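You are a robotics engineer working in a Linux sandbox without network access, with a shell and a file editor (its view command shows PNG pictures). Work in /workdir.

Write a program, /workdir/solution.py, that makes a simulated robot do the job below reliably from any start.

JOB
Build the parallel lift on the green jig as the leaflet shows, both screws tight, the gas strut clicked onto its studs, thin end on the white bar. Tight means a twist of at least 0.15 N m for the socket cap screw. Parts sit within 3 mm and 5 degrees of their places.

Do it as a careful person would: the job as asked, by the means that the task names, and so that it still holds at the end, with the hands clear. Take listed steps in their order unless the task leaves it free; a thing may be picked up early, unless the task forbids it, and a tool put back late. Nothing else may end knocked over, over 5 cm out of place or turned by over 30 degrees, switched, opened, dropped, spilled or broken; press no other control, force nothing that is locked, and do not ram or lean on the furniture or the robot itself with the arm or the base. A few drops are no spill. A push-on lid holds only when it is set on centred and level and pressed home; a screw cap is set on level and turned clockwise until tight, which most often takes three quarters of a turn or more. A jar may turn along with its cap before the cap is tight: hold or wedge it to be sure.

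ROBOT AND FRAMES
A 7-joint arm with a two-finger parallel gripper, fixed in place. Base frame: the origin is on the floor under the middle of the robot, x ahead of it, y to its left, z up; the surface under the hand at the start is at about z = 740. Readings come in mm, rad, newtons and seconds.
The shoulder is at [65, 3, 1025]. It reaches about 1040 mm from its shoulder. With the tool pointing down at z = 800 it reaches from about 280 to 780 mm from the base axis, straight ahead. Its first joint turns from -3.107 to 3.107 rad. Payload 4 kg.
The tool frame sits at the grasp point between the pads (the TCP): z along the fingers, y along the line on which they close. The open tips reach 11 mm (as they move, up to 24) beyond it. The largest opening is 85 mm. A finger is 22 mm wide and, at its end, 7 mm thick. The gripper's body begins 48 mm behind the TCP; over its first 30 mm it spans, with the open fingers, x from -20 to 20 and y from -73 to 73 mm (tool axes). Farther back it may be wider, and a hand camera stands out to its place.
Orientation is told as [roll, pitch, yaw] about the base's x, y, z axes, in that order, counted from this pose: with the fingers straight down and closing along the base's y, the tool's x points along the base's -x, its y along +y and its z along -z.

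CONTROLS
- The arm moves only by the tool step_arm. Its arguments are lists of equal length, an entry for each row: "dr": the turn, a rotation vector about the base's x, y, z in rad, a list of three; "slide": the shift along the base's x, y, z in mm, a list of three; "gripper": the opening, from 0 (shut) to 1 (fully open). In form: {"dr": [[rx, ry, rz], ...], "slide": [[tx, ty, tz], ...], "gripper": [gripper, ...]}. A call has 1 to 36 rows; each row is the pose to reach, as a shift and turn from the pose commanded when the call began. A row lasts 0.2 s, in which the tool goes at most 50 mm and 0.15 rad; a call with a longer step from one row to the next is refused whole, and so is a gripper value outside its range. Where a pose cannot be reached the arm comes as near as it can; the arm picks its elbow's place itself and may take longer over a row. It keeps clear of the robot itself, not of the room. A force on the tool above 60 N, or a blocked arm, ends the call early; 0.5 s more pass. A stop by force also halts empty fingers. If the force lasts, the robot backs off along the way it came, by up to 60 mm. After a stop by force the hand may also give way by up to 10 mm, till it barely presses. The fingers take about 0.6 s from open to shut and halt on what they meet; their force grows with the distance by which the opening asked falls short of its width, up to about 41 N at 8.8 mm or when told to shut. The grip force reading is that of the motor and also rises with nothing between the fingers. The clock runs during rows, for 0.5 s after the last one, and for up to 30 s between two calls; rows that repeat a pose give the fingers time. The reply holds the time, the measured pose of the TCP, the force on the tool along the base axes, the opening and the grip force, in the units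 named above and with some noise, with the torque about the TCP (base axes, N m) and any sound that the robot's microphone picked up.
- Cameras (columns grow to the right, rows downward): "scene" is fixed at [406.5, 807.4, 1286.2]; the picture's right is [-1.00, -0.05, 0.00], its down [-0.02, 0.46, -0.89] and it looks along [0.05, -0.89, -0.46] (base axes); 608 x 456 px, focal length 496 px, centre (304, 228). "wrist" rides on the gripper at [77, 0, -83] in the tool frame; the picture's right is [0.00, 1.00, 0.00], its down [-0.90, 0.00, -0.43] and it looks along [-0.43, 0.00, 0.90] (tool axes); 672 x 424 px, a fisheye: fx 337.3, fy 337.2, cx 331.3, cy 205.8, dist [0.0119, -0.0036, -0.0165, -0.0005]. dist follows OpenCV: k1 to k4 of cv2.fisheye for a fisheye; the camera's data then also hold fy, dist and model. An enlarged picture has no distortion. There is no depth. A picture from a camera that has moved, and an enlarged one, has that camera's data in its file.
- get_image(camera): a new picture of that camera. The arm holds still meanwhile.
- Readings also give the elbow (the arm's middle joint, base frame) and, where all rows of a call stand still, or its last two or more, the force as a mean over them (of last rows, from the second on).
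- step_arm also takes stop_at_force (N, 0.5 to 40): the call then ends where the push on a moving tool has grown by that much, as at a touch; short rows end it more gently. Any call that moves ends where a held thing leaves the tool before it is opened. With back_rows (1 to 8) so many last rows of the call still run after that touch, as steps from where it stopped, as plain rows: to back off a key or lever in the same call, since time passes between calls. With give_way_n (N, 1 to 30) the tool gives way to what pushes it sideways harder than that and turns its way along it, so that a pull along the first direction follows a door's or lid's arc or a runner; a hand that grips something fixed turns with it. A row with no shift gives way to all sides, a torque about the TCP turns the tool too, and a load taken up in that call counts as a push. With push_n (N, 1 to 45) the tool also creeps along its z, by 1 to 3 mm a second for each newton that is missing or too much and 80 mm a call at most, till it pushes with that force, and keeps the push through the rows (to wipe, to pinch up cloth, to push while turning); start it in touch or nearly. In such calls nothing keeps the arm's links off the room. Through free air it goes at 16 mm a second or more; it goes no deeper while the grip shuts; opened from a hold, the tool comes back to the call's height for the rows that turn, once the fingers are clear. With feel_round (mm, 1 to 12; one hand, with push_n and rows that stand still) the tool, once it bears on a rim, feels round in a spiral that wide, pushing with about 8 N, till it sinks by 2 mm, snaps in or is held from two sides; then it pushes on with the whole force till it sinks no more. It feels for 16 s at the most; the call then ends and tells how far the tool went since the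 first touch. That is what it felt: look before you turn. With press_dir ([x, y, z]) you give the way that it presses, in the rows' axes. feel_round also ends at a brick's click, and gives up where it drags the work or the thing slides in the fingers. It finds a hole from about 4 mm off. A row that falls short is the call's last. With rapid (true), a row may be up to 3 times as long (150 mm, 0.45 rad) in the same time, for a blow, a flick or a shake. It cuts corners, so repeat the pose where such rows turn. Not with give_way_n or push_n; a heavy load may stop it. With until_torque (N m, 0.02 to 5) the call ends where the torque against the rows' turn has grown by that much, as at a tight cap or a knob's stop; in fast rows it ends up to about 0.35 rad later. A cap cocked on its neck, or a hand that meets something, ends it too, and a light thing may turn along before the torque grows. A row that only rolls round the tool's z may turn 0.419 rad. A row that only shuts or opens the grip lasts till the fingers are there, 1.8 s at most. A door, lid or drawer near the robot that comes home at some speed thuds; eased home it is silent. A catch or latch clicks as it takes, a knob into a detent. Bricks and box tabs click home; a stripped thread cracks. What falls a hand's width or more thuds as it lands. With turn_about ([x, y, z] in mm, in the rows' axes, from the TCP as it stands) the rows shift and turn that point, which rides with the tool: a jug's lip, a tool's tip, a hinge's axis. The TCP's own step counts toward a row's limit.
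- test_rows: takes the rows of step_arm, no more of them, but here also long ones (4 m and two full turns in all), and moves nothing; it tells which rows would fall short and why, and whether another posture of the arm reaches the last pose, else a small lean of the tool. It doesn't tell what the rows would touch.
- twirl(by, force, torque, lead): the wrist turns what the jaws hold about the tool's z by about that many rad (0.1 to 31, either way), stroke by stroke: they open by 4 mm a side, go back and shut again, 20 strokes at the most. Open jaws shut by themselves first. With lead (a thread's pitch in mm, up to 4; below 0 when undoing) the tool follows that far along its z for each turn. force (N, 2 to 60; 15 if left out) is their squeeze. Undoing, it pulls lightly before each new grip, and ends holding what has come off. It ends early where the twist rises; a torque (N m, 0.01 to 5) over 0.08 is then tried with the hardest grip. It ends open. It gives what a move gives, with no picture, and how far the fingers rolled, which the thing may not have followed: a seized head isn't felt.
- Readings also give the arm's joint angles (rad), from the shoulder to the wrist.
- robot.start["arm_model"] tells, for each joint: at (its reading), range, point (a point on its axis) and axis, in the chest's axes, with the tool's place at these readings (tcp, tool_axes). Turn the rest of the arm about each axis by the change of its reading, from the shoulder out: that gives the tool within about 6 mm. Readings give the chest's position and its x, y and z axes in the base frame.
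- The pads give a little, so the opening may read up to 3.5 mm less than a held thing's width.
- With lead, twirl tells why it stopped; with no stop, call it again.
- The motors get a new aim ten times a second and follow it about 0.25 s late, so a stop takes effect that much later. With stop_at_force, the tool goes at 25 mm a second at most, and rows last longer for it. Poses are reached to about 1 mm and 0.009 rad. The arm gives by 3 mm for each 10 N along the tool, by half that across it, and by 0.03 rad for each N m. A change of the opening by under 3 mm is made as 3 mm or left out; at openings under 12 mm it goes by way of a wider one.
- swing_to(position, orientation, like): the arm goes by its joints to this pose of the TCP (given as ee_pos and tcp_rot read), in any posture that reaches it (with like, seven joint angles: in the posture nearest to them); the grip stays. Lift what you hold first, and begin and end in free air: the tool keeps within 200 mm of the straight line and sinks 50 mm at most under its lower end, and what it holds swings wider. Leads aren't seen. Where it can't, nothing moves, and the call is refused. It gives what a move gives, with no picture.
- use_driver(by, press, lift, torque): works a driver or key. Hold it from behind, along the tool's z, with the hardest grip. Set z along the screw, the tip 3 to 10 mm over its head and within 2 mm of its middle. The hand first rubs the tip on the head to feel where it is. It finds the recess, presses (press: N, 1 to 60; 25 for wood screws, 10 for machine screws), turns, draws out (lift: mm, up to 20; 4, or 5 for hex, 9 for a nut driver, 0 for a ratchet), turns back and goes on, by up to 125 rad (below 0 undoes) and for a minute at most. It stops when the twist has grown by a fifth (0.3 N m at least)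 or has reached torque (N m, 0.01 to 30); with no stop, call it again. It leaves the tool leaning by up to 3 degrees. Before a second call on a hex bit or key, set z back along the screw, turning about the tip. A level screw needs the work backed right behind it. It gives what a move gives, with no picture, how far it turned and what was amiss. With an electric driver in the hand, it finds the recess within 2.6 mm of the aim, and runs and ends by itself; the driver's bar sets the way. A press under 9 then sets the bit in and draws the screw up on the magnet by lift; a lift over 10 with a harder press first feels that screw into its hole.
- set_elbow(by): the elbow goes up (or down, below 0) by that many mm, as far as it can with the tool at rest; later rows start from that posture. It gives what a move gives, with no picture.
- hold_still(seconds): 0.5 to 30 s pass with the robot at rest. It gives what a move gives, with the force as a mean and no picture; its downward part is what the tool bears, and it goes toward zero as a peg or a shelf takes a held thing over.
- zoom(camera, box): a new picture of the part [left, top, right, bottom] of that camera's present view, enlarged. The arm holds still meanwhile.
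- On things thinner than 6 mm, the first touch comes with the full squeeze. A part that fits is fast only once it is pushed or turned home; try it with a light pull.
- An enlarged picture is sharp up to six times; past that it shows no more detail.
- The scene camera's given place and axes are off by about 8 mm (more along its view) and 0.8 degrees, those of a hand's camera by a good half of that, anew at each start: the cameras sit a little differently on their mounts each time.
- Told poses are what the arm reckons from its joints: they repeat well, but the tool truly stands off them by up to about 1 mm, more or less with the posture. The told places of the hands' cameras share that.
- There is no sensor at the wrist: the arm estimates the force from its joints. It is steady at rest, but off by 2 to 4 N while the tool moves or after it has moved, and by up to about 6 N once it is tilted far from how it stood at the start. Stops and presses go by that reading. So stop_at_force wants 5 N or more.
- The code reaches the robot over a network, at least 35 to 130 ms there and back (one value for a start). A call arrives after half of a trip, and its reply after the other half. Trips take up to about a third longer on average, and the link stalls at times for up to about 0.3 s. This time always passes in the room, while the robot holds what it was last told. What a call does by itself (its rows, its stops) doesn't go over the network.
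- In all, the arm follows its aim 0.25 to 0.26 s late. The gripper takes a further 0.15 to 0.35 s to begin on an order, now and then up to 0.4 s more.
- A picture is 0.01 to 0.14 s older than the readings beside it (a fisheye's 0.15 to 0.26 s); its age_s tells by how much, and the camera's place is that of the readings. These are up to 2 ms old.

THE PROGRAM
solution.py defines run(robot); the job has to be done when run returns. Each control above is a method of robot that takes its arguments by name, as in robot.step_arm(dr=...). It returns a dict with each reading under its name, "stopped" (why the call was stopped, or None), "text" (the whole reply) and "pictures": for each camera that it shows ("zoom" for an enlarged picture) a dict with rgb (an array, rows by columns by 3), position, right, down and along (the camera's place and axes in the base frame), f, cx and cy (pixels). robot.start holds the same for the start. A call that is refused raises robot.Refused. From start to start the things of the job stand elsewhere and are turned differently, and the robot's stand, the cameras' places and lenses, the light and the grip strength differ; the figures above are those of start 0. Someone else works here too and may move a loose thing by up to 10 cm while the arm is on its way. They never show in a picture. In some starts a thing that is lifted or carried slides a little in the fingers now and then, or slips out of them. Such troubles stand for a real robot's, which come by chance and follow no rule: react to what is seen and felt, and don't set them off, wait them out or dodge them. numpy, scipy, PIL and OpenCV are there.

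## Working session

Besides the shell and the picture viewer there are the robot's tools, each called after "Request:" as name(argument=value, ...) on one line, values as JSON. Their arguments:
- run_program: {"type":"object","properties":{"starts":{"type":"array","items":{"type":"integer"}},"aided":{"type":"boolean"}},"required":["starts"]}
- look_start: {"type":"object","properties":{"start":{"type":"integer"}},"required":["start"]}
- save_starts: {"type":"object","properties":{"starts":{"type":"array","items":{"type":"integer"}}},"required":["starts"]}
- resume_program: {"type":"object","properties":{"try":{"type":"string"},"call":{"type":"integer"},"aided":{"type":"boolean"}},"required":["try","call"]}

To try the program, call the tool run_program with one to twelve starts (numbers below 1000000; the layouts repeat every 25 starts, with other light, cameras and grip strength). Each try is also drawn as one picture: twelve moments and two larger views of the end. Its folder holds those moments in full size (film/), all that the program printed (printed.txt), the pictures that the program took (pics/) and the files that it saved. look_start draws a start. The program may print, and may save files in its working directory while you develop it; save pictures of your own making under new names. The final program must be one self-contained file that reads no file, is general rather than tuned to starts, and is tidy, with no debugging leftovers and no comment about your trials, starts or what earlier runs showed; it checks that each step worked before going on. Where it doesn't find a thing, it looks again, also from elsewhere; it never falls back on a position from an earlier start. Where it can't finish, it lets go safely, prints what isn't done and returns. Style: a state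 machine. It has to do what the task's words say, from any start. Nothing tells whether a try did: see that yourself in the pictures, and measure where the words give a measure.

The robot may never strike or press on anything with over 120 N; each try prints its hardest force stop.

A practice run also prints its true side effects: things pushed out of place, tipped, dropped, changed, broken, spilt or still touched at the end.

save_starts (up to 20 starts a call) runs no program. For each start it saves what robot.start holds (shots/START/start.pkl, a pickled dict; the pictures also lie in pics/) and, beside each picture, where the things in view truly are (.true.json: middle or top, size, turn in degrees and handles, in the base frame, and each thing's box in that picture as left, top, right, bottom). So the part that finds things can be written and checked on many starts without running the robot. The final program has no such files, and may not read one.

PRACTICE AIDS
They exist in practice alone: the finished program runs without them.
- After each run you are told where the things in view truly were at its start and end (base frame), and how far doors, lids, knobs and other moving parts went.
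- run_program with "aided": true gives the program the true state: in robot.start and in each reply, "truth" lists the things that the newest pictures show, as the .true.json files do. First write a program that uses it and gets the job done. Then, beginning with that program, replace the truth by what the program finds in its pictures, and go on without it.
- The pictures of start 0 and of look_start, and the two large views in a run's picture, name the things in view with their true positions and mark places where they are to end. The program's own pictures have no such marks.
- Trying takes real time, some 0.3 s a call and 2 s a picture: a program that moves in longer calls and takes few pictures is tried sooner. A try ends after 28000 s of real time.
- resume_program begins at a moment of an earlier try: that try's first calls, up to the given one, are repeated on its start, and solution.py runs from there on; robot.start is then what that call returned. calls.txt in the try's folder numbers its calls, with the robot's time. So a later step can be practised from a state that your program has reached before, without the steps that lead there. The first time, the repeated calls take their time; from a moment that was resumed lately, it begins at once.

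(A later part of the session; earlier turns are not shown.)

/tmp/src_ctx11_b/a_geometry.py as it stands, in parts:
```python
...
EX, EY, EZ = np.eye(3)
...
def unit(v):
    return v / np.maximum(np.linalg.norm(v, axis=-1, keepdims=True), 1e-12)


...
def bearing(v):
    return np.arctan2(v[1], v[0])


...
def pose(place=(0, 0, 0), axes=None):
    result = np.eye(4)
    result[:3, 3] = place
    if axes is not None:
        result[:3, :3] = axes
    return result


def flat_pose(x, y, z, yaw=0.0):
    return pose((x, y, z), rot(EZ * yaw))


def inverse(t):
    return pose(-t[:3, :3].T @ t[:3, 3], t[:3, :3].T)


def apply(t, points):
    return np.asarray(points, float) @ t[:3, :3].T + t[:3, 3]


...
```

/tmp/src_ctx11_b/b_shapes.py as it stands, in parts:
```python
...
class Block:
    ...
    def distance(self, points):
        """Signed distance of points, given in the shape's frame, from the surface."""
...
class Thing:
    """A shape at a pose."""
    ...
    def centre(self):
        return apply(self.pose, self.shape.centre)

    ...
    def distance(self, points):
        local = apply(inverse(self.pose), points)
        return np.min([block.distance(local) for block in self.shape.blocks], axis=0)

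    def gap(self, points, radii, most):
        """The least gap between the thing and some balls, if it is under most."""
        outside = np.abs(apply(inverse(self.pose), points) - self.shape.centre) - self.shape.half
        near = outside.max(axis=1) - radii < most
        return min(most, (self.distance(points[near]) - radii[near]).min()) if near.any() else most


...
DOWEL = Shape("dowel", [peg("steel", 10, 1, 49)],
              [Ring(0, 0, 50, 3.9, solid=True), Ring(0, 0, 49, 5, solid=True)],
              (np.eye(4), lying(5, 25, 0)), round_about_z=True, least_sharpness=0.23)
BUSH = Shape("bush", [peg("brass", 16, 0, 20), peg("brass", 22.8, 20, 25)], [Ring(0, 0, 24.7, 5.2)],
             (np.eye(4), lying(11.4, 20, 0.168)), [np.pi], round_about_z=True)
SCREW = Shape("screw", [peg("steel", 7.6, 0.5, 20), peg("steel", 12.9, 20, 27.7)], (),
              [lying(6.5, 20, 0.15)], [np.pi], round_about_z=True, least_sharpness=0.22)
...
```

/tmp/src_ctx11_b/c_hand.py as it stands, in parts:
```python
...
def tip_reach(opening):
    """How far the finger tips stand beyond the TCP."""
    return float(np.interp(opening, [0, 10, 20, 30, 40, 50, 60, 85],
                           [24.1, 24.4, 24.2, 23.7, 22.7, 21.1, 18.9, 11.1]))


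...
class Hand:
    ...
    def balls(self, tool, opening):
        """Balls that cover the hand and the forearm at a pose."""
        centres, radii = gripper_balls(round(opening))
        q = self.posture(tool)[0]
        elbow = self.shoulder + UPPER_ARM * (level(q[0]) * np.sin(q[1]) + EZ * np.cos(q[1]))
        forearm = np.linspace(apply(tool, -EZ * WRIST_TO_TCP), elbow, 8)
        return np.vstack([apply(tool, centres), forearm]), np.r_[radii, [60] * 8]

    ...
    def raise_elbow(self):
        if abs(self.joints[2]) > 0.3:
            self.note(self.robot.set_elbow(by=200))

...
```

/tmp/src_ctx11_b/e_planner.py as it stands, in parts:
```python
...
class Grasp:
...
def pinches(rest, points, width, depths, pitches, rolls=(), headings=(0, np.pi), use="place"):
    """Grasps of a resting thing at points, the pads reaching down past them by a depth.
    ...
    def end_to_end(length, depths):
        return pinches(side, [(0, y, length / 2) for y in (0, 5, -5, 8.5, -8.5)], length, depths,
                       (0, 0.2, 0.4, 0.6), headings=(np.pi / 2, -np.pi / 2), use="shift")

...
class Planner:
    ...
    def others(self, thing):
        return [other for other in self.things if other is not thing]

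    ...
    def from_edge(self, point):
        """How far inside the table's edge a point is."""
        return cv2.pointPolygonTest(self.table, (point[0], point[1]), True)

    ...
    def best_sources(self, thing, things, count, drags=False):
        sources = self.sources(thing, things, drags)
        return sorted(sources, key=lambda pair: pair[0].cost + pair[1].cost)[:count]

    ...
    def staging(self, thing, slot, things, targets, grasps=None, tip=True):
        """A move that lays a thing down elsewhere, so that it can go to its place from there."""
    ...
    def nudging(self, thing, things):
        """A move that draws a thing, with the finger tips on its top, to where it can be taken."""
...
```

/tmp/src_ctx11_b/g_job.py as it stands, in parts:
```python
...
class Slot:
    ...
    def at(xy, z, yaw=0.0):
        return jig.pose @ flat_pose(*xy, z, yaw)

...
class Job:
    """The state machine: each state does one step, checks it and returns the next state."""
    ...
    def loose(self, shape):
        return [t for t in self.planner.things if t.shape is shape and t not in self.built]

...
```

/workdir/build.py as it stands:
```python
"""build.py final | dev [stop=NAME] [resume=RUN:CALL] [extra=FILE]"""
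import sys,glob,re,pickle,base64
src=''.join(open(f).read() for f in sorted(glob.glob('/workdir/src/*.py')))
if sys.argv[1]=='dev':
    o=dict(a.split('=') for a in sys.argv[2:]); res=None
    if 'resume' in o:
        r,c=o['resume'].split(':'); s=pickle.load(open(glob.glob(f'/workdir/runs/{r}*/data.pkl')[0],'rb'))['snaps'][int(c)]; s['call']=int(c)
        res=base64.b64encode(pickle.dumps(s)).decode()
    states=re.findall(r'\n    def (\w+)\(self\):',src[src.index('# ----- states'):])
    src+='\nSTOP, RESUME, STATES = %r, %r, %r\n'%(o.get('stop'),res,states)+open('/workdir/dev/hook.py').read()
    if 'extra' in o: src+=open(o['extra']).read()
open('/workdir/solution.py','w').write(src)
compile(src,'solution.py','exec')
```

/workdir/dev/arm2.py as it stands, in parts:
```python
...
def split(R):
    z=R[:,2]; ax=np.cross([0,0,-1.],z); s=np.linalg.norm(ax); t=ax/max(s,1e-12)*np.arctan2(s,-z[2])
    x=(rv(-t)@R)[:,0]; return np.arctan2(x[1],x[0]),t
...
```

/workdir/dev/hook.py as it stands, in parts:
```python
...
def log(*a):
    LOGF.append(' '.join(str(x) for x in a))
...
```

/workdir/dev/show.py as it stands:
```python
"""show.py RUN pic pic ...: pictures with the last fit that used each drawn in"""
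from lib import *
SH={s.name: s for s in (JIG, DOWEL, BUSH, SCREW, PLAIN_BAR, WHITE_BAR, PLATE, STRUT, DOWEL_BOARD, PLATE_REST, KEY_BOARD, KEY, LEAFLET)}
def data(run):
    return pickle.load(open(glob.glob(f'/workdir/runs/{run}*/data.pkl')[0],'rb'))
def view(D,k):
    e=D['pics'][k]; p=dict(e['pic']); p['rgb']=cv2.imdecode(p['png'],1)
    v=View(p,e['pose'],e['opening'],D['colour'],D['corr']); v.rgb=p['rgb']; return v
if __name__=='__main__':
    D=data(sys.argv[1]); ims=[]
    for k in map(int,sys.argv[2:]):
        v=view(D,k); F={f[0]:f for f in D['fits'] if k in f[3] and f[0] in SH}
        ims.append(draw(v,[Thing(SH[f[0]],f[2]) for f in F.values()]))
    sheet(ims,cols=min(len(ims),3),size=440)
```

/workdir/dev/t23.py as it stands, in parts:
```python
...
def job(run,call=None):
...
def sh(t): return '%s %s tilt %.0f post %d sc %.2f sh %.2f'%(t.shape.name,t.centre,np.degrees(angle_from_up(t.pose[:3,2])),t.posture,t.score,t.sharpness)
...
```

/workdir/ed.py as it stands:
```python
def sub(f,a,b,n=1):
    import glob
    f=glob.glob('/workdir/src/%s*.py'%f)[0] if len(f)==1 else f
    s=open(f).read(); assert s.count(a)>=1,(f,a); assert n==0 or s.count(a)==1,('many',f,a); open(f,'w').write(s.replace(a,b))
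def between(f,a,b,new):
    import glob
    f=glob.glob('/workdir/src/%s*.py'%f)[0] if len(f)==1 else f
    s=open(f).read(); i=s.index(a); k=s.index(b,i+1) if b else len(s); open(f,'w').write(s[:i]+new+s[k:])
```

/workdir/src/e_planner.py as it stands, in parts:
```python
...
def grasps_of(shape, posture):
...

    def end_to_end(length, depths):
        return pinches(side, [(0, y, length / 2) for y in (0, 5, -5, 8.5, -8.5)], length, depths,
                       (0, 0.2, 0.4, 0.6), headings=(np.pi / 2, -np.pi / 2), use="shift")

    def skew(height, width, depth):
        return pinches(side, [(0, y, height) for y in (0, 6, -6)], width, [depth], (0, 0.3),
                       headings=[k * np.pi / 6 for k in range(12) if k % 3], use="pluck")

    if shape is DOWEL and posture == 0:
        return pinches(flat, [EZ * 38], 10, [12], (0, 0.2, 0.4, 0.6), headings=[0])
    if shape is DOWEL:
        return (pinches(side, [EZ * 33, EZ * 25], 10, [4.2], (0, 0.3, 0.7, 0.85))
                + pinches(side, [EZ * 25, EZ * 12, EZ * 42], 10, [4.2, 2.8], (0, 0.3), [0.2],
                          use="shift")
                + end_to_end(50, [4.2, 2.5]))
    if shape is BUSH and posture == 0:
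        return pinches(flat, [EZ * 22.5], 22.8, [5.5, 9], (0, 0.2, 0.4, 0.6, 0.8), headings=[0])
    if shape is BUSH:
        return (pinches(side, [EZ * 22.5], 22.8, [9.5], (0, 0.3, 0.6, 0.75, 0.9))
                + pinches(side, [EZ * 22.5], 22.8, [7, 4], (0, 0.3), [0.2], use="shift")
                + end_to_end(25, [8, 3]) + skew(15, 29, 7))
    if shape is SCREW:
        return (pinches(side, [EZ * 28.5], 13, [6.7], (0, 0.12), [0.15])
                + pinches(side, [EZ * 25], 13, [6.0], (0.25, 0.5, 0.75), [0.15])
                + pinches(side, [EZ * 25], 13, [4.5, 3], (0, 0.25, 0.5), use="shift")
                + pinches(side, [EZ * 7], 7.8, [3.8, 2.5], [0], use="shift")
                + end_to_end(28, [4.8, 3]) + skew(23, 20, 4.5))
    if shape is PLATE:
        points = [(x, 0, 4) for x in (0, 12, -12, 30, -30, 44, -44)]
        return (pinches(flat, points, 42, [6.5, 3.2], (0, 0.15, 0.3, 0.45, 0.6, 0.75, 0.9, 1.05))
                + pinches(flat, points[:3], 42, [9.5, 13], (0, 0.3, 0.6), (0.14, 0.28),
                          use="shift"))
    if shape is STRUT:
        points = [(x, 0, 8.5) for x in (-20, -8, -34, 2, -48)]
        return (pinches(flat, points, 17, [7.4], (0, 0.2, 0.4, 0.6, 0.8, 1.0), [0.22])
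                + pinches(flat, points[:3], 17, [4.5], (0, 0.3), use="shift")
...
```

View /tmp/a.png

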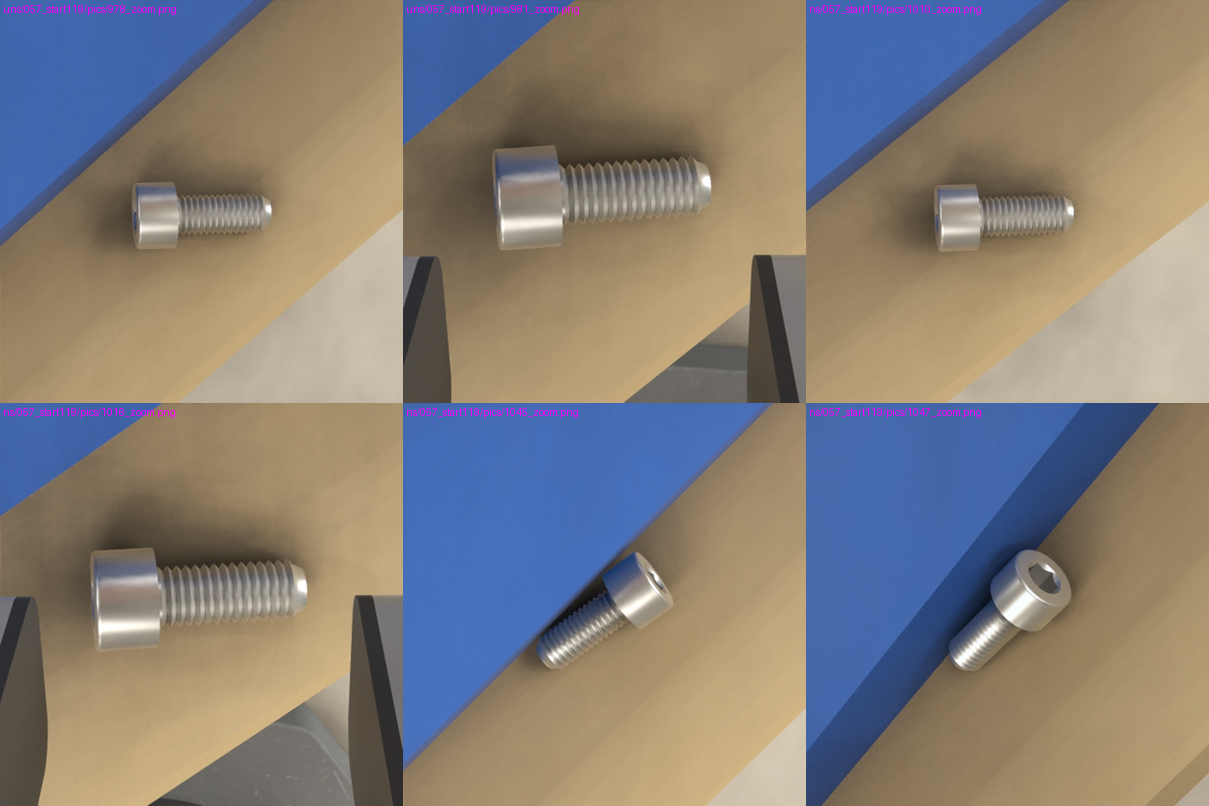

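```bash
cd /workdir; L=runs/053_start69/log.txt; n=$(grep -n "move screw \[ 427.98" $L | head -1 | cut -d: -f1); sed -n "$n,\$p" $L | grep -v "zoom\|sc 0\.\|sc 1\." | head -75 | cut -c1-215 | grep -v "995\.\|994\.\|1067\.\|1066\.\|1068\." ; grep -h "move screw" runs/0[3-5]*/log.txt | grep -c "open 42\|open 33\|open 37"
```

```text
   move screw [ 427.98 -377.54  745.15] stage cost 2.0+1.9+6.2 open 33.0 42 from [516.71  -0.8  765.83   0.08   0.02  -0.2 ] to [653.26  -0.67 765.83  -0.9   -0.16  -0.12]
== inspect screw 2 after call 807
   #808 step_arm n19  pos [ 386.9 -334.9  849.5] F [ 2.1 -0.5  0.2] w 32.8 j2 0.10  
   move screw [ 427.2  -377.5   745.15] stage cost 2.0+1.5+6.2 open 33.0 42 from [516.16  -0.8  765.83   0.1    0.02  -0.2 ] to [653.26  -0.67 765.83  -0.9   -0.16  -0.12]
   cpu 5 s
== take screw 2 after call 809
   #810 step_arm n8  pos [ 419.1 -370.6  798.3] F [ 0.3 -0.8  1.3] w 32.8 j2 0.07  
   #812 step_arm n5  pos [ 419.  -370.9  784. ] F [1.1 0.  0.2] w 32.8 j2 0.07  
   #813 step_arm n9 {'stop_at_force': 8.0} pos [ 418.9 -371.6  766.1] F [2.3 0.4 1.9] w 32.8 j2 0.04  
   #814 step_arm n4  pos [ 419.3 -370.7  766.2] F [ 1.9 -0.2  1.7] w 32.8 j2 0.04  
   #815 step_arm n2  pos [ 421.5 -370.5  771.2] F [ 1.   3.  11.1] w 8.0 j2 0.04  
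   #816 step_arm n2  pos [ 421.5 -370.5  771.3] F [ 1.5 -0.7  1.1] w 33.2 j2 0.04  
!! take Trouble('the fingers did not get the screw')
== recover screw 2 after call 816
   #817 step_arm n4  pos [ 419.1 -370.6  837.3] F [2.  0.3 0. ] w 33.2 j2 0.08  
== survey screw 2 after call 817
== find_parts screw 2 after call 837
   cpu 14 s
== choose screw 2 after call 837
   move screw [ 424.64 -386.2   745.15] stage cost 2.0+3.5+6.2 open 42 42 from [520.72  -0.82 765.83   0.14   0.03  -0.2 ] to [653.26  -0.67 765.83  -0.9   -0.16  -0.12]
== inspect screw 2 after call 837
   #838 step_arm n11  pos [ 381.4 -345.4  848.5] F [2.4 0.3 2.5] w 42.0 j2 -0.15  
   #840 step_arm n12  pos [ 359.3 -385.7  829.7] F [ 2.2 -0.1  0.9] w 42.0 j2 -0.66  
   #842 step_arm n17  pos [ 433.  -314.1  829.6] F [1.5 0.4 1. ] w 42.0 j2 0.54  
   move screw [ 424.5  -385.83  745.15] stage cost 1.2+2.8+6.2 open 33.0 42 from [528.69  -0.81 765.82   0.15   0.03  -0.2 ] to [658.56  -0.68 765.83  -0.89  -0.16  -0.13]
   cpu 6 s
== take screw 2 after call 843
   #844 step_arm n12  pos [ 423.  -385.2  798.4] F [1.8 0.  0.8] w 32.8 j2 -0.10  
   #846 step_arm n5  pos [ 422.2 -384.6  784.3] F [1.  0.4 2. ] w 32.8 j2 -0.08  
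   #847 step_arm n9 {'stop_at_force': 8.0} pos [ 422.8 -384.3  766.1] F [1.4 0.4 2.3] w 32.8 j2 -0.08  
   #848 step_arm n2  pos [ 423.2 -384.3  766.2] F [ 2.1 -0.3  2. ] w 28.4 j2 -0.09  
   #849 step_arm n1  pos [ 423.1 -384.2  782.1] F [ 1.3 -0.4  0.7] w 28.4 j2 -0.09  
      HELD socket cap screw at [425.0, -386.0, 761.0] in tool [0.27 0.37 0.2 ] yaw 151.0 tilt 81 belief tilt 81
   #850 step_arm n11  pos [ 462.7 -315.2  811.7] F [2.3 1.1 0.6] w 28.4 j2 -0.04  
      HELD socket cap screw at [465.0, -317.0, 791.0] in tool [ 0.65  0.12 -0.12] yaw 151.0 tilt 81 belief tilt 81
== lay_down screw 2 after call 850
   #851 step_arm n20  pos [ 573.6 -412.4  778.4] F [ 1.2 -0.1  1.4] w 28.4 j2 0.26  
      HELD socket cap screw at [574.0, -415.0, 758.0] in tool [ 0.46 -0.38 -0.48] yaw 99.0 tilt 81 belief tilt 82
   #852 step_arm n7 {'stop_at_force': 8.0} pos [ 572.8 -412.8  769.1] F [ 2.  -0.6  0.6] w 28.4 j2 0.26  
      HELD socket cap screw at [573.0, -415.0, 748.0] in tool [-0.07 -0.19  0.13] yaw 99.0 tilt 81 belief tilt 82
   #853 step_arm n1  pos [ 572.9 -412.9  767.8] F [2.3 0.1 0.8] w 28.4 j2 0.26  
      HELD socket cap screw at [573.0, -415.0, 747.0] in tool [-0.11 -0.09 -0.19] yaw 99.0 tilt 81 belief tilt 82
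   #854 step_arm n1  pos [ 573.  -413.   766.4] F [2.8 1.5 1.6] w 28.4 j2 0.26  
      HELD socket cap screw at [573.0, -416.0, 746.0] in tool [ 0.85  0.02 -0.4 ] yaw 99.0 tilt 81 belief tilt 82
   #855 step_arm n1  pos [ 573.2 -413.1  766.1] F [2.7 1.6 3.5] w 28.4 j2 0.26  
      HELD socket cap screw at [573.0, -416.0, 745.0] in tool [0.57 0.26 0.26] yaw 99.0 tilt 81 belief tilt 82
   #856 step_arm n1  pos [ 573.2 -413.1  766.1] F [2.  2.3 5.6] w 28.4 j2 0.26  
      HELD socket cap screw at [573.0, -416.0, 745.0] in tool [0.57 0.26 0.26] yaw 99.0 tilt 81 belief tilt 82
   #857 step_arm n1  pos [ 573.  -413.2  766.1] F [ 3.2 -0.1  6.4] w 28.4 j2 0.25  
      HELD socket cap screw at [573.0, -416.0, 745.0] in tool [0.52 0.24 0.25] yaw 100.0 tilt 81 belief tilt 81
   #858 step_arm n1  pos [ 573.  -413.1  766.1] F [2.6 0.9 8.1] w 28.4 j2 0.25  
      HELD socket cap screw at [573.0, -416.0, 745.0] in tool [0.62 0.2  0.27] yaw 100.0 tilt 81 belief tilt 81
   #859 step_arm n1  pos [ 572.9 -413.   766.1] F [3.1 1.4 2.7] w 28.4 j2 0.25  
      HELD socket cap screw at [573.0, -416.0, 745.0] in tool [0.8  0.12 0.29] yaw 100.0 tilt 81 belief tilt 81
== leave_on_table screw 2 after call 859
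   #860 step_arm n2  pos [ 572.9 -413.   766. ] F [2.9 1.6 2.5] w 42.4 j2 0.25  
      HELD socket cap screw at [573.0, -415.0, 745.0] in tool [-0.16  0.08 -0.  ] yaw 100.0 tilt 81 belief tilt 81
   #861 step_arm n2  pos [ 572.9 -412.6  791.3] F [ 2.6 -0.3  1.1] w 42.4 j2 0.26  
== choose screw 2 after call 861
   move screw [ 573.1  -414.9   745.15] final cost 0.4+0.4+4.8 open 27 27 from [672.24  -0.67 766.07   0.67  -0.07   0.09] to [551.06  -0.25 811.29   1.04   1.12  -0.66]
== inspect screw 2 after call 861
   #862 step_arm n20  pos [ 532.  -414.9  868.3] F [2.8 1.  2.2] w 27.6 j2 -0.14  
   #864 step_arm n16  pos [ 517.6 -465.4  869.6] F [ 0.9 -0.2  0.2] w 27.6 j2 -0.38  
   #866 step_arm n17  pos [ 575.9 -347.2  830.1] F [2.8 1.3 0.7] w 27.6 j2 0.47  
   move screw [ 572.91 -414.88  745.15] final cost 0.4+0.4+4.8 open 27 27 from [672.01  -0.67 766.07   0.67  -0.07   0.09] to [551.06  -0.25 811.29   1.04   1.12  -0.66]
22
```

```bash
cd /workdir; python - <<'EOF'
import glob,re,collections,numpy as np
for f in sorted(glob.glob('runs/0[2-5]*/log.txt')):
    if f[5:8]<'028': continue
    L=open(f).read().split('\n'); mv=None
    for i,l in enumerate(L):
        if l.startswith('   move '): mv=l
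        if l.startswith('== take') and mv and 'move screw' in mv:
            op=float(re.search(r'open ([\d.]+)',mv)[1]); cost=float(re.search(r'cost ([-\d.]+)',mv)[1])
            nx=[x for x in L[i+1:] if x[:2] in('==','!!')][:2]
            fail=[x for x in nx if x.startswith('!!')]
            if 'moved' in ''.join(fail): continue
            k=next((k for k in range(i+1,len(L)) if L[k][:2] in('==','!!')),len(L))
            ws=[re.search(r' w ([\d.]+)',x)[1] for x in L[i:k] if 'step_arm' in x]
            if op>27.5 or op<17 or (fail and 'take' in fail[0]): print(f[5:-8],mv[14:125],ws[-3:],[x[3:60] for x in fail])
EOF
```

```text
028_start1 [ 477.28 -351.92  745.41] stage cost 1.0+0.2+3.5 open 42 42 from [545.8   -0.7  764.38   0.88   0.     0.  ] to ['41.6', '28.4', '28.4'] []
028_start1 [ 576.19 -260.81  745.41] stage cost 1.2+0.2+3.4 open 42 42 from [576.27  -0.48 764.38   1.24  -0.    -0.  ] to ['42.4', '28.4', '28.4'] []
028_start2 [ 397.35 -424.09  745.56] stage cost 1.4+0.5+3.5 open 42 42 from [536.37  -0.9  764.53  -0.32  -0.     0.  ] to ['42.3', '28.8', '28.8'] []
028_start4 [ 567.01 -230.44  745.09] stage cost 1.0+0.2+3.5 open 42 42 from [556.97  -0.43 764.07  -1.27   0.    -0.  ] to ['42.4', '28.3', '28.3'] []
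030_start12 [ 730.5  -352.7   744.92] stage cost 1.2+0.0+3.5 open 42 42 from [755.42  -0.48 765.6    0.11   0.02  -0.2 ] to ['41.6', '28.9', '28.9'] []
035_start31 [ 545.07 -421.1   744.42] stage cost 1.0+0.1+3.4 open 42 42 from [642.21  -0.71 763.39   0.27  -0.     0.  ] to ['42.4', '28.8', '28.8'] []
035_start31 [ 725.55 -240.72  752.44] stage cost 5.4+2.3+3.9 open 34 34 from [706.2   -0.36 775.63  -0.99  -0.25  -0.17] to ['34.4', '14.8', '14.8'] []
035_start33 [ 655.86 -223.22  802.17] final cost 1.4+0.4+0.5 open 27 27 from [625.31  -0.38 827.9    0.77   0.33  -0.34] to ['26.8', '0.0', '26.8'] ["take Trouble('the fingers did not get the screw')"]
035_start33 [ 656.39 -222.98  802.37] final cost 1.4+0.4+0.5 open 27 27 from [625.68  -0.37 828.09   0.76   0.33  -0.34] to ['26.8', '0.0', '26.8'] ["take Trouble('the fingers did not get the screw')"]
035_start33 [732.32  25.45 795.14] final cost 1.9+2.1+0.4 open 27 27 from [658.35   0.05 821.59  -0.59  -0.28  -0.38] to [6 ['26.8', '0.0', '26.8'] ["take Trouble('the fingers did not get the screw')"]
035_start33 [ 656.09 -223.54  801.68] final cost 1.4+0.4+0.5 open 27 27 from [625.62  -0.38 827.4    0.77   0.33  -0.34] to ['27.6', '0.0', '26.8'] ["take Trouble('the fingers did not get the screw')"]
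035_start33 [ 656.21 -223.31  802.37] final cost 1.4+0.4+0.5 open 27 27 from [625.66  -0.38 828.09   0.77   0.33  -0.34] to ['27.2', '0.0', '26.8'] ["take Trouble('the fingers did not get the screw')"]
035_start41 [683.92 -26.36 794.7 ] final cost 1.9+2.4+0.5 open 27 27 from [610.24  -0.06 821.14   0.6    0.29  -0.38] to [5 ['26.9', '0.0', '26.9'] ["take Trouble('the fingers did not get the screw')"]
035_start41 [683.76 -25.91 794.74] final cost 1.9+2.3+0.5 open 27 27 from [609.23  -0.03 821.19  -0.51  -0.25  -0.4 ] to [5 ['26.9', '0.0', '26.9'] ["take Trouble('the fingers did not get the screw')"]
035_start41 [683.87 -25.73 794.67] final cost 1.9+2.4+0.5 open 27 27 from [609.39  -0.03 821.12  -0.52  -0.25  -0.4 ] to [5 ['27.2', '0.0', '26.9'] ["take Trouble('the fingers did not get the screw')"]
036_start37 [ 729.21 -353.41  745.66] stage cost 1.2+0.0+3.4 open 42 42 from [754.67  -0.49 766.34   0.13   0.03  -0.2 ] to ['42.4', '28.4', '28.4'] []
037_start44 [ 427.97 -378.93  745.04] stage cost 2.0+1.4+3.7 open 33.0 42 from [517.63  -0.8  765.72   0.08   0.02  -0.2 ]  ['32.8', '28.4', '28.4'] []
038_start27 [ 396.71 -422.09  745.11] stage cost 1.8+0.1+3.4 open 42 42 from [531.81  -0.89 764.08  -0.31   0.    -0.  ] to ['42.2', '28.9', '28.9'] []
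042_start54 [ 567.64 -229.32  745.28] stage cost 1.0+0.2+3.3 open 42 42 from [557.08  -0.42 764.25  -1.26   0.    -0.  ] to ['42.4', '28.5', '28.5'] []
045_start20 [435.33 -87.81 745.35] stage cost 1.0+0.2+3.7 open 42 42 from [385.31  -0.23 764.33  -0.96  -0.    -0.  ] to [5 ['41.6', '28.8', '28.8'] []
045_start22 [ 447.39 -239.25  745.02] stage cost 1.0+0.3+3.4 open 42 42 from [455.63  -0.55 763.99   1.53   0.     0.  ] to ['42.4', '28.4', '28.4'] []
051_start21 [ 507.99 -174.97  801.64] stage cost 0.9+1.0+5.9 open 27 27 from [496.76  -0.37 825.49  -0.01   0.03   0.59] to ['26.9', '0.0', '26.9'] ["take Trouble('the fingers did not get the screw')"]
051_start21 [ 507.99 -175.43  796.06] stage cost 0.6+0.7+4.6 open 21.6 21.6 from [481.02  -0.38 825.25   0.75   0.3   -0.22 ['21.6', '13.1', '21.6'] ["take Trouble('the fingers did not get the screw')"]
053_start47 [ 447.1  -241.    744.99] stage cost 1.0+0.3+6.1 open 42 42 from [456.27  -0.56 763.96   1.53  -0.     0.  ] to ['42.2', '28.7', '28.7'] []
053_start69 [ 427.2  -377.5   745.15] stage cost 2.0+1.5+6.2 open 33.0 42 from [516.16  -0.8  765.83   0.1    0.02  -0.2 ]  ['32.8', '8.0', '33.2'] ["take Trouble('the fingers did not get the screw')"]
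053_start69 [ 424.5  -385.83  745.15] stage cost 1.2+2.8+6.2 open 33.0 42 from [528.69  -0.81 765.82   0.15   0.03  -0.2 ]  ['28.4', '28.4', '28.4'] []
```

```bash
cd /workdir/dev; cat > t53.py <<'EOF'
from t23 import *
import time
def info(j,s,n=14):
    p=j.planner; h=j.hand; oth=p.others(s)
    print(sh(s),'axis',s.pose[:3,2],'edge',p.from_edge(s.centre))
    for g,st in p.best_sources(s,oth,n):
        T=st.at@g.tool; foot=inverse(g.tool)[:3,3]
        print('  ',g.use,g.width,'cost %.1f+%.1f'%(g.cost,st.cost),'open',st.opening,'z',T[:3,2],'foot x %.1f bite %.1f'%(foot[0],tip_reach(g.width)-foot[2]),'gap %.1f'%p.gap(h.balls(T,st.opening),oth))
if __name__=='__main__':
    j,D=job('053_start69',807); p=j.planner
    s=j.loose(SCREW)[0]
    for t in p.others(s):
        if t.distance(s.shell).min()<120: print(sh(t), round(t.distance(s.shell).min()), np.degrees(bearing(t.pose[:3,0])))
    info(j,s)
EOF
python t53.py
```

```text
key [ 484.27 -418.1   794.59] tilt 0 post 0 sc 1.00 sh 0.00 59 -93.32276050393277
plate rest [ 606.05 -285.34  747.59] tilt 0 post 0 sc 1.00 sh 0.00 112 -91.42144642292152
key board [ 484.69 -368.39  751.59] tilt 0 post 0 sc 1.00 sh 0.00 8 -90.94157553392799
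screw [ 427.98 -377.54  745.15] tilt 81 post 0 sc 1.00 sh 0.00 axis [0.65 0.74 0.15] edge 27.9825439453125
   shift 28 cost 2.0+1.9 open 33.0 z [ 0.15 -0.13 -0.98] foot x 5.9 bite -0.7 gap 2.5
   shift 28 cost 2.3+3.7 open 33.0 z [ 0.29 -0.26 -0.92] foot x 2.8 bite -2.9 gap 1.3
   shift 28 cost 2.6+4.7 open 33.0 z [ 0.29 -0.26 -0.92] foot x -2.8 bite -2.9 gap 1.3
   pluck 20 cost 5.4+2.1 open 25.0 z [-0. -0. -1.] foot x -16.7 bite 1.1 gap 2.1
   pluck 20 cost 5.4+2.3 open 25.0 z [-0. -0. -1.] foot x 16.7 bite 1.1 gap 2.1
```

```bash
cd /workdir/dev; cat > t54.py <<'EOF'
"""parts lying against walls: how many have a grasp / any move"""
from t23 import *
import time,collections
rng=np.random.default_rng(1)
res=collections.Counter(); t0=time.time()
shape={'screw':SCREW,'bush':BUSH,'dowel':DOWEL}[sys.argv[1]]
for run in ('053_start69','056_start130','056_start110','056_start111'):
    D=data(run)
    c=min(c for c,s in D['snaps'].items() if sum(x['done'] for x in s['slots'])>=12)
    j,_=job(run,c); p=j.planner; base=[t for t in p.things if t.shape is not SCREW]
    n=0
    while n<25:
        at=flat_pose(rng.uniform(380,800),j.jig.centre[1]+rng.uniform(-480,480),p.floor,rng.uniform(0,7))@shape.rests[shape.fair_rests-1]
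        s=Thing(shape,at)
        g=p.gap((s.corners,np.zeros(len(s.corners))),base,20)
        if not 0<g<float(sys.argv[2]) or p.from_edge(s.centre)<20: continue
        if sys.argv[3]=='par':
            near=min(base,key=lambda t:t.distance(s.centre)); d0=near.distance(s.centre)
            nrm=unit(np.array([near.distance(s.centre+EX*.1)-d0,near.distance(s.centre+EY*.1)-d0,0]))
            if abs(nrm@at[:3,2])>0.25: continue
        n+=1; p.things=base+[s]
        src=p.best_sources(s,base,1)
        if src:
            g,st=src[0]; foot=inverse(g.tool)[:3,3]
            key=g.use+' %g'%g.width+(' marginal' if g.width==28 and tip_reach(28)-foot[2]<0.5 else '')
        else: key='nudge' if p.nudging(s,base) else 'NONE'
        res[key]+=1
print(sys.argv[1:],dict(res),'%.0fs'%(time.time()-t0))
EOF
(timeout 550 python t54.py screw 6 any & timeout 550 python t54.py screw 1.5 par; wait)
```

```text
['screw', '6', 'any'] {'shift 28': 23, 'place 13': 31, 'nudge': 13, 'NONE': 1, 'pluck 20': 6, 'shift 7.8': 20, 'shift 28 marginal': 6} 71s
['screw', '1.5', 'par'] {'nudge': 15, 'NONE': 3, 'shift 28': 61, 'shift 28 marginal': 15, 'place 13': 3, 'pluck 20': 3} 127s
```

```bash
cd /workdir; python - <<'EOF'
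from ed import *
between('e','''    def end_to_end(length, depths):''','''    if shape is DOWEL and posture == 0:''','''    def end_to_end(length, depths, asides=(0, 5, -5, 8.5, -8.5), turns=(0,)):
        """These grasps cost more where the part's foot comes near an edge of its pad."""
        headings = [end * np.pi / 2 + turn for end in (1, -1) for turn in turns]
        grasps = pinches(side, [(0, y, length / 2) for y in asides], length, depths,
                         (0, 0.2, 0.4, 0.6), headings=headings, use="shift")
        for grasp in grasps:
            x, _, z = inverse(grasp.tool)[:3, 3]
            grasp.cost += 2.5 * max(0, z + 1 - tip_reach(length)) + 0.3 * max(0, abs(x) - 5)
        return grasps

    def skew(height, width, depth):
        return pinches(side, [(0, y, height) for y in (0, 6, -6)], width, [depth], (0, 0.3),
                       headings=[k * np.pi / 12 for k in range(24) if k % 6], use="pluck")

''')
sub('e','''                + end_to_end(28, [4.8, 3]) + skew(23, 20, 4.5))
''','''                + end_to_end(28, [4.8, 3]) + end_to_end(28, [4.8], (7, -7), (0.12, -0.12))
                + skew(23, 20, 4.5))
''')
EOF
cd dev; python t53.py; (timeout 500 python t54.py screw 6 any & timeout 500 python t54.py screw 1.5 par; wait)
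```

```text
key [ 484.27 -418.1   794.59] tilt 0 post 0 sc 1.00 sh 0.00 59 -93.32276050393277
plate rest [ 606.05 -285.34  747.59] tilt 0 post 0 sc 1.00 sh 0.00 112 -91.42144642292152
key board [ 484.69 -368.39  751.59] tilt 0 post 0 sc 1.00 sh 0.00 8 -90.94157553392799
screw [ 427.98 -377.54  745.15] tilt 81 post 0 sc 1.00 sh 0.00 axis [0.65 0.74 0.15] edge 27.9825439453125
   shift 28 cost 4.0+1.8 open 33.0 z [ 0.16 -0.11 -0.98] foot x 2.8 bite -0.0 gap 2.7
   pluck 20 cost 5.8+0.7 open 34 z [ 0.29  0.02 -0.96] foot x -15.5 bite 2.5 gap 4.5
   pluck 20 cost 6.1+1.1 open 34 z [ 0.29  0.02 -0.96] foot x 15.5 bite 2.5 gap 4.5
   pluck 20 cost 5.4+2.1 open 25.0 z [-0. -0. -1.] foot x -16.7 bite 1.1 gap 2.1
   pluck 20 cost 5.4+2.3 open 25.0 z [-0. -0. -1.] foot x 16.7 bite 1.1 gap 2.1
   shift 28 cost 4.3+4.0 open 33.0 z [ 0.16 -0.11 -0.98] foot x -2.8 bite -0.0 gap 2.7
   shift 28 cost 6.5+1.9 open 33.0 z [ 0.15 -0.13 -0.98] foot x 5.9 bite -0.7 gap 2.5
   shift 28 cost 8.3+3.5 open 33.0 z [ 0.32 -0.22 -0.92] foot x -0.1 bite -1.7 gap 1.4
   shift 28 cost 8.6+4.2 open 33.0 z [ 0.32 -0.22 -0.92] foot x 0.1 bite -1.7 gap 1.4
   shift 28 cost 9.4+5.7 open 33.0 z [ 0.47 -0.32 -0.83] foot x -3.3 bite -2.0 gap 0.6
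   shift 28 cost 12.0+3.7 open 33.0 z [ 0.29 -0.26 -0.92] foot x 2.8 bite -2.9 gap 1.3
   shift 28 cost 12.3+4.7 open 33.0 z [ 0.29 -0.26 -0.92] foot x -2.8 bite -2.9 gap 1.3
['screw', '6', 'any'] {'shift 28': 26, 'place 13': 31, 'pluck 20': 10, 'NONE': 1, 'shift 7.8': 20, 'shift 28 marginal': 2, 'nudge': 10} 103s
['screw', '1.5', 'par'] {'shift 28': 80, 'NONE': 3, 'shift 28 marginal': 5, 'pluck 20': 6, 'nudge': 4, 'place 13': 2} 106s
```

```bash
cd /workdir; python - <<'EOF'
from ed import *
sub('e','2.5 * max(0, z + 1 - tip_reach(length))','4 * max(0, z + 1 - tip_reach(length))')
between('e','''    def skew(height, width, depth):''','''    if shape is DOWEL and posture == 0:''','''    def skew(height, width, depth, turns):
        headings = [end + way * turn for end in (0, np.pi) for way in (1, -1) for turn in turns]
        return pinches(side, [(0, y, height) for y in (0, 6, -6)], width, [depth], (0, 0.3),
                       headings=headings, use="pluck")

''')
sub('e','skew(15, 29, 7))','skew(15, 29, 7, (0.52, 1.05)))')
sub('e','skew(23, 20, 4.5))','skew(23, 20, 4.5, (0.26, 0.52, 0.78)))')
EOF
cat > dev/plucktest.py <<'EOF'
# practice only: takes the screws again and again by odd grasps
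COUNT=[0]
def choose(j):
    COUNT[0]+=1; log('== choose test',COUNT[0])
    if COUNT[0]>13: return None
    j.troubles=0; j.slot=j.slots[12]; j.slot.picks=0; j.hand.raise_elbow(); j.mirages=[]
    j.part=min(j.loose(SCREW), key=lambda t: t.centre[0]+t.centre[1]); j.move=j.plan(j.part)
    return j.inspect
def plan(j, only=None):
    others=j.planner.others(only); S=j.planner.best_sources(only,others,400)
    if COUNT[0]>1:
        want=('pluck',20) if COUNT[0]%4 else ('shift',28)
        S=[s for s in S if (s[0].use,s[0].width)==want and s[1].cost<2.5 and (want[1]==20 or abs(s[0].tool[2,1])<0.995 and s[0].cost<4)]
        pick=sorted(S,key=lambda s:hash((COUNT[0],*np.round(s[0].tool[:3].ravel()*100).astype(int).tolist())))
        S=pick[:1]
    m=j.planner.staging(only,None,others,{},S[:12 if COUNT[0]==1 else 1])
    if m:
        f=inverse(m.grasp.tool); log('   TEST',m.grasp.use,'skew %.0f'%np.degrees(np.arcsin(min(1,abs(f[1,2])))),'pitch %.2f'%np.arccos(-(m.source.at@m.grasp.tool)[2,2]),'head',apply(f,EZ*23),'foot',f[:3,3],'cost %.1f'%m.grasp.cost)
    return m
Job.choose, Job.plan = choose, plan
EOF
cd dev; python t53.py | tail -13 | head -4; cd ..; python build.py dev stop=nothing extra=dev/plucktest.py
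```

```text
screw [ 427.98 -377.54  745.15] tilt 81 post 0 sc 1.00 sh 0.00 axis [0.65 0.74 0.15] edge 27.9825439453125
   pluck 20 cost 5.8+0.8 open 34 z [ 0.29  0.02 -0.96] foot x -15.6 bite 2.5 gap 4.4
   pluck 20 cost 6.1+1.1 open 34 z [ 0.29  0.02 -0.96] foot x 15.6 bite 2.5 gap 4.4
   shift 28 cost 5.6+1.8 open 33.0 z [ 0.16 -0.11 -0.98] foot x 2.8 bite -0.0 gap 2.7
```

Request:
run_program(starts=[144,169,194], aided=true)

```text
start 144: the program ran to its end; ended at 564 s after 317 calls; force stops 0; side effects: none; picture: runs/058_start144/film.png
truly, at the start (base frame, mm): ground pivot dowel middle [487.0, 420.0, 769.0], turned -90.0 degrees; flanged bush middle [644.0, 349.0, 753.0], turned 41.0 degrees; ground pivot dowel middle [487.0, 370.0, 769.0], turned -90.0 degrees; flanged bush middle [659.0, 538.0, 753.0], turned -26.0 degrees; ground pivot dowel middle [487.0, 320.0, 769.0], turned -90.0 degrees; flanged bush middle [566.0, 564.0, 753.0], turned -117.0 degrees; ground pivot dowel middle [487.0, 270.0, 769.0], turned -90.0 degrees; flanged bush middle [416.0, 380.0, 753.0], turned -147.0 degrees; plain lift bar middle [469.0, 17.0, 750.0], turned -88.0 degrees; studded lift bar middle [618.0, 205.0, 760.0], turned 3.0 degrees; lift side plate middle [571.0, -285.0, 760.0], turned -1.0 degrees; lift side plate middle [643.0, -287.0, 760.0], turned -1.0 degrees; socket cap screw middle [483.0, -171.0, 745.0], turned -77.0 degrees; socket cap screw middle [428.0, -378.0, 745.0], turned 150.0 degrees; short gas strut middle [729.0, -284.0, 749.0], turned -63.0 degrees; pin and bush board middle [515.0, 345.0, 747.0], turned -90.0 degrees
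truly, at the end (base frame, mm): ground pivot dowel middle [487.0, 420.0, 769.0], turned -90.0 degrees; flanged bush middle [644.0, 349.0, 753.0], turned 41.0 degrees; ground pivot dowel middle [487.0, 370.0, 769.0], turned -90.0 degrees; flanged bush middle [659.0, 538.0, 753.0], turned -26.0 degrees; ground pivot dowel middle [487.0, 320.0, 769.0], turned -90.0 degrees; flanged bush middle [566.0, 564.0, 753.0], turned -117.0 degrees; ground pivot dowel middle [487.0, 270.0, 769.0], turned -90.0 degrees; flanged bush middle [416.0, 380.0, 753.0], turned -147.0 degrees; plain lift bar middle [469.0, 17.0, 750.0], turned -88.0 degrees; studded lift bar middle [618.0, 205.0, 760.0], turned 3.0 degrees; lift side plate middle [571.0, -285.0, 760.0], turned -1.0 degrees; lift side plate middle [643.0, -287.0, 760.0], turned -1.0 degrees; socket cap screw middle [483.0, -171.0, 745.0], turned -77.0 degrees; socket cap screw middle [694.0, -381.0, 745.0], turned -46.0 degrees; short gas strut middle [729.0, -284.0, 749.0], turned -63.0 degrees; side plate rest middle [607.0, -286.0, 748.0], turned -91.0 degrees
lay_down: the arm did not get where it was sent (stopped in row 10: the held thing left the tool; the commanded pose is now the measured one)
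lay_down: the arm did not get where it was sent (stopped in row 17: the held thing left the tool; the commanded pose is now the measured one)

start 169: the program ran to its end; ended at 548 s after 308 calls; force stops 0; side effects: none; picture: runs/058_start169/film.png
truly, at the start (base frame, mm): ground pivot dowel middle [487.0, 420.0, 769.0], turned -90.0 degrees; flanged bush middle [644.0, 349.0, 753.0], turned 41.0 degrees; ground pivot dowel middle [487.0, 370.0, 769.0], turned -90.0 degrees; flanged bush middle [659.0, 538.0, 753.0], turned -26.0 degrees; ground pivot dowel middle [487.0, 320.0, 769.0], turned -90.0 degrees; flanged bush middle [566.0, 564.0, 753.0], turned -117.0 degrees; ground pivot dowel middle [487.0, 270.0, 769.0], turned -90.0 degrees; flanged bush middle [416.0, 380.0, 753.0], turned -147.0 degrees; plain lift bar middle [469.0, 17.0, 750.0], turned -88.0 degrees; studded lift bar middle [618.0, 205.0, 760.0], turned 3.0 degrees; lift side plate middle [571.0, -285.0, 760.0], turned -1.0 degrees; lift side plate middle [643.0, -287.0, 760.0], turned -1.0 degrees; socket cap screw middle [483.0, -171.0, 745.0], turned -77.0 degrees; socket cap screw middle [428.0, -378.0, 745.0], turned 150.0 degrees; short gas strut middle [729.0, -284.0, 749.0], turned -63.0 degrees; pin and bush board middle [515.0, 345.0, 747.0], turned -90.0 degrees
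truly, at the end (base frame, mm): ground pivot dowel middle [487.0, 420.0, 769.0], turned -90.0 degrees; flanged bush middle [644.0, 349.0, 753.0], turned 41.0 degrees; ground pivot dowel middle [487.0, 370.0, 769.0], turned -90.0 degrees; flanged bush middle [659.0, 538.0, 753.0], turned -26.0 degrees; ground pivot dowel middle [487.0, 320.0, 769.0], turned -90.0 degrees; flanged bush middle [566.0, 564.0, 753.0], turned -117.0 degrees; ground pivot dowel middle [487.0, 270.0, 769.0], turned -90.0 degrees; flanged bush middle [416.0, 380.0, 753.0], turned -147.0 degrees; plain lift bar middle [469.0, 17.0, 750.0], turned -88.0 degrees; studded lift bar middle [618.0, 205.0, 760.0], turned 3.0 degrees; lift side plate middle [571.0, -285.0, 760.0], turned -1.0 degrees; lift side plate middle [643.0, -287.0, 760.0], turned -1.0 degrees; socket cap screw middle [483.0, -171.0, 745.0], turned -77.0 degrees; socket cap screw middle [575.0, -420.0, 745.0], turned 108.0 degrees; short gas strut middle [729.0, -284.0, 749.0], turned -63.0 degrees; t-handle hex key middle [485.0, -418.0, 795.0], turned -91.0 degrees
take: the fingers did not get the screw

start 194: the program ran to its end; ended at 662 s after 328 calls; force stops 0; side effects: none; picture: runs/058_start194/film.png
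truly, at the start (base frame, mm): ground pivot dowel middle [487.0, 420.0, 769.0], turned -90.0 degrees; flanged bush middle [644.0, 349.0, 753.0], turned 41.0 degrees; ground pivot dowel middle [487.0, 370.0, 769.0], turned -90.0 degrees; flanged bush middle [659.0, 538.0, 753.0], turned -26.0 degrees; ground pivot dowel middle [487.0, 320.0, 769.0], turned -90.0 degrees; flanged bush middle [566.0, 564.0, 753.0], turned -117.0 degrees; ground pivot dowel middle [487.0, 270.0, 769.0], turned -90.0 degrees; flanged bush middle [416.0, 380.0, 753.0], turned -147.0 degrees; plain lift bar middle [469.0, 17.0, 750.0], turned -88.0 degrees; studded lift bar middle [618.0, 205.0, 760.0], turned 3.0 degrees; lift side plate middle [571.0, -285.0, 760.0], turned -1.0 degrees; lift side plate middle [643.0, -287.0, 760.0], turned -1.0 degrees; socket cap screw middle [483.0, -171.0, 745.0], turned -77.0 degrees; socket cap screw middle [428.0, -378.0, 745.0], turned 150.0 degrees; short gas strut middle [729.0, -284.0, 749.0], turned -63.0 degrees; pin and bush board middle [515.0, 345.0, 747.0], turned -90.0 degrees
truly, at the end (base frame, mm): ground pivot dowel middle [487.0, 420.0, 769.0], turned -90.0 degrees; ground pivot dowel middle [487.0, 370.0, 769.0], turned -90.0 degrees; ground pivot dowel middle [487.0, 320.0, 769.0], turned -90.0 degrees; ground pivot dowel middle [487.0, 270.0, 769.0], turned -90.0 degrees; flanged bush middle [416.0, 380.0, 753.0], turned -147.0 degrees; plain lift bar middle [469.0, 17.0, 750.0], turned -88.0 degrees; studded lift bar middle [618.0, 205.0, 760.0], turned 3.0 degrees; lift side plate middle [571.0, -285.0, 760.0], turned -1.0 degrees; lift side plate middle [643.0, -287.0, 760.0], turned -1.0 degrees; socket cap screw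 middle [485.0, -180.0, 745.0], turned 60.0 degrees; socket cap screw middle [602.0, -327.0, 756.0], turned -68.0 degrees; short gas strut middle [729.0, -284.0, 749.0], turned -63.0 degrees; side plate rest middle [607.0, -286.0, 748.0], turned -91.0 degrees; screw and key board middle [486.0, -368.0, 751.0], turned -91.0 degrees; t-handle hex key middle [485.0, -418.0, 795.0], turned -91.0 degrees
lay_down: the arm did not get where it was sent (stopped in row 7: the held thing left the tool; the commanded pose is now the measured one)
take: the fingers did not get the screw
inspect: the screw cannot be reached
```

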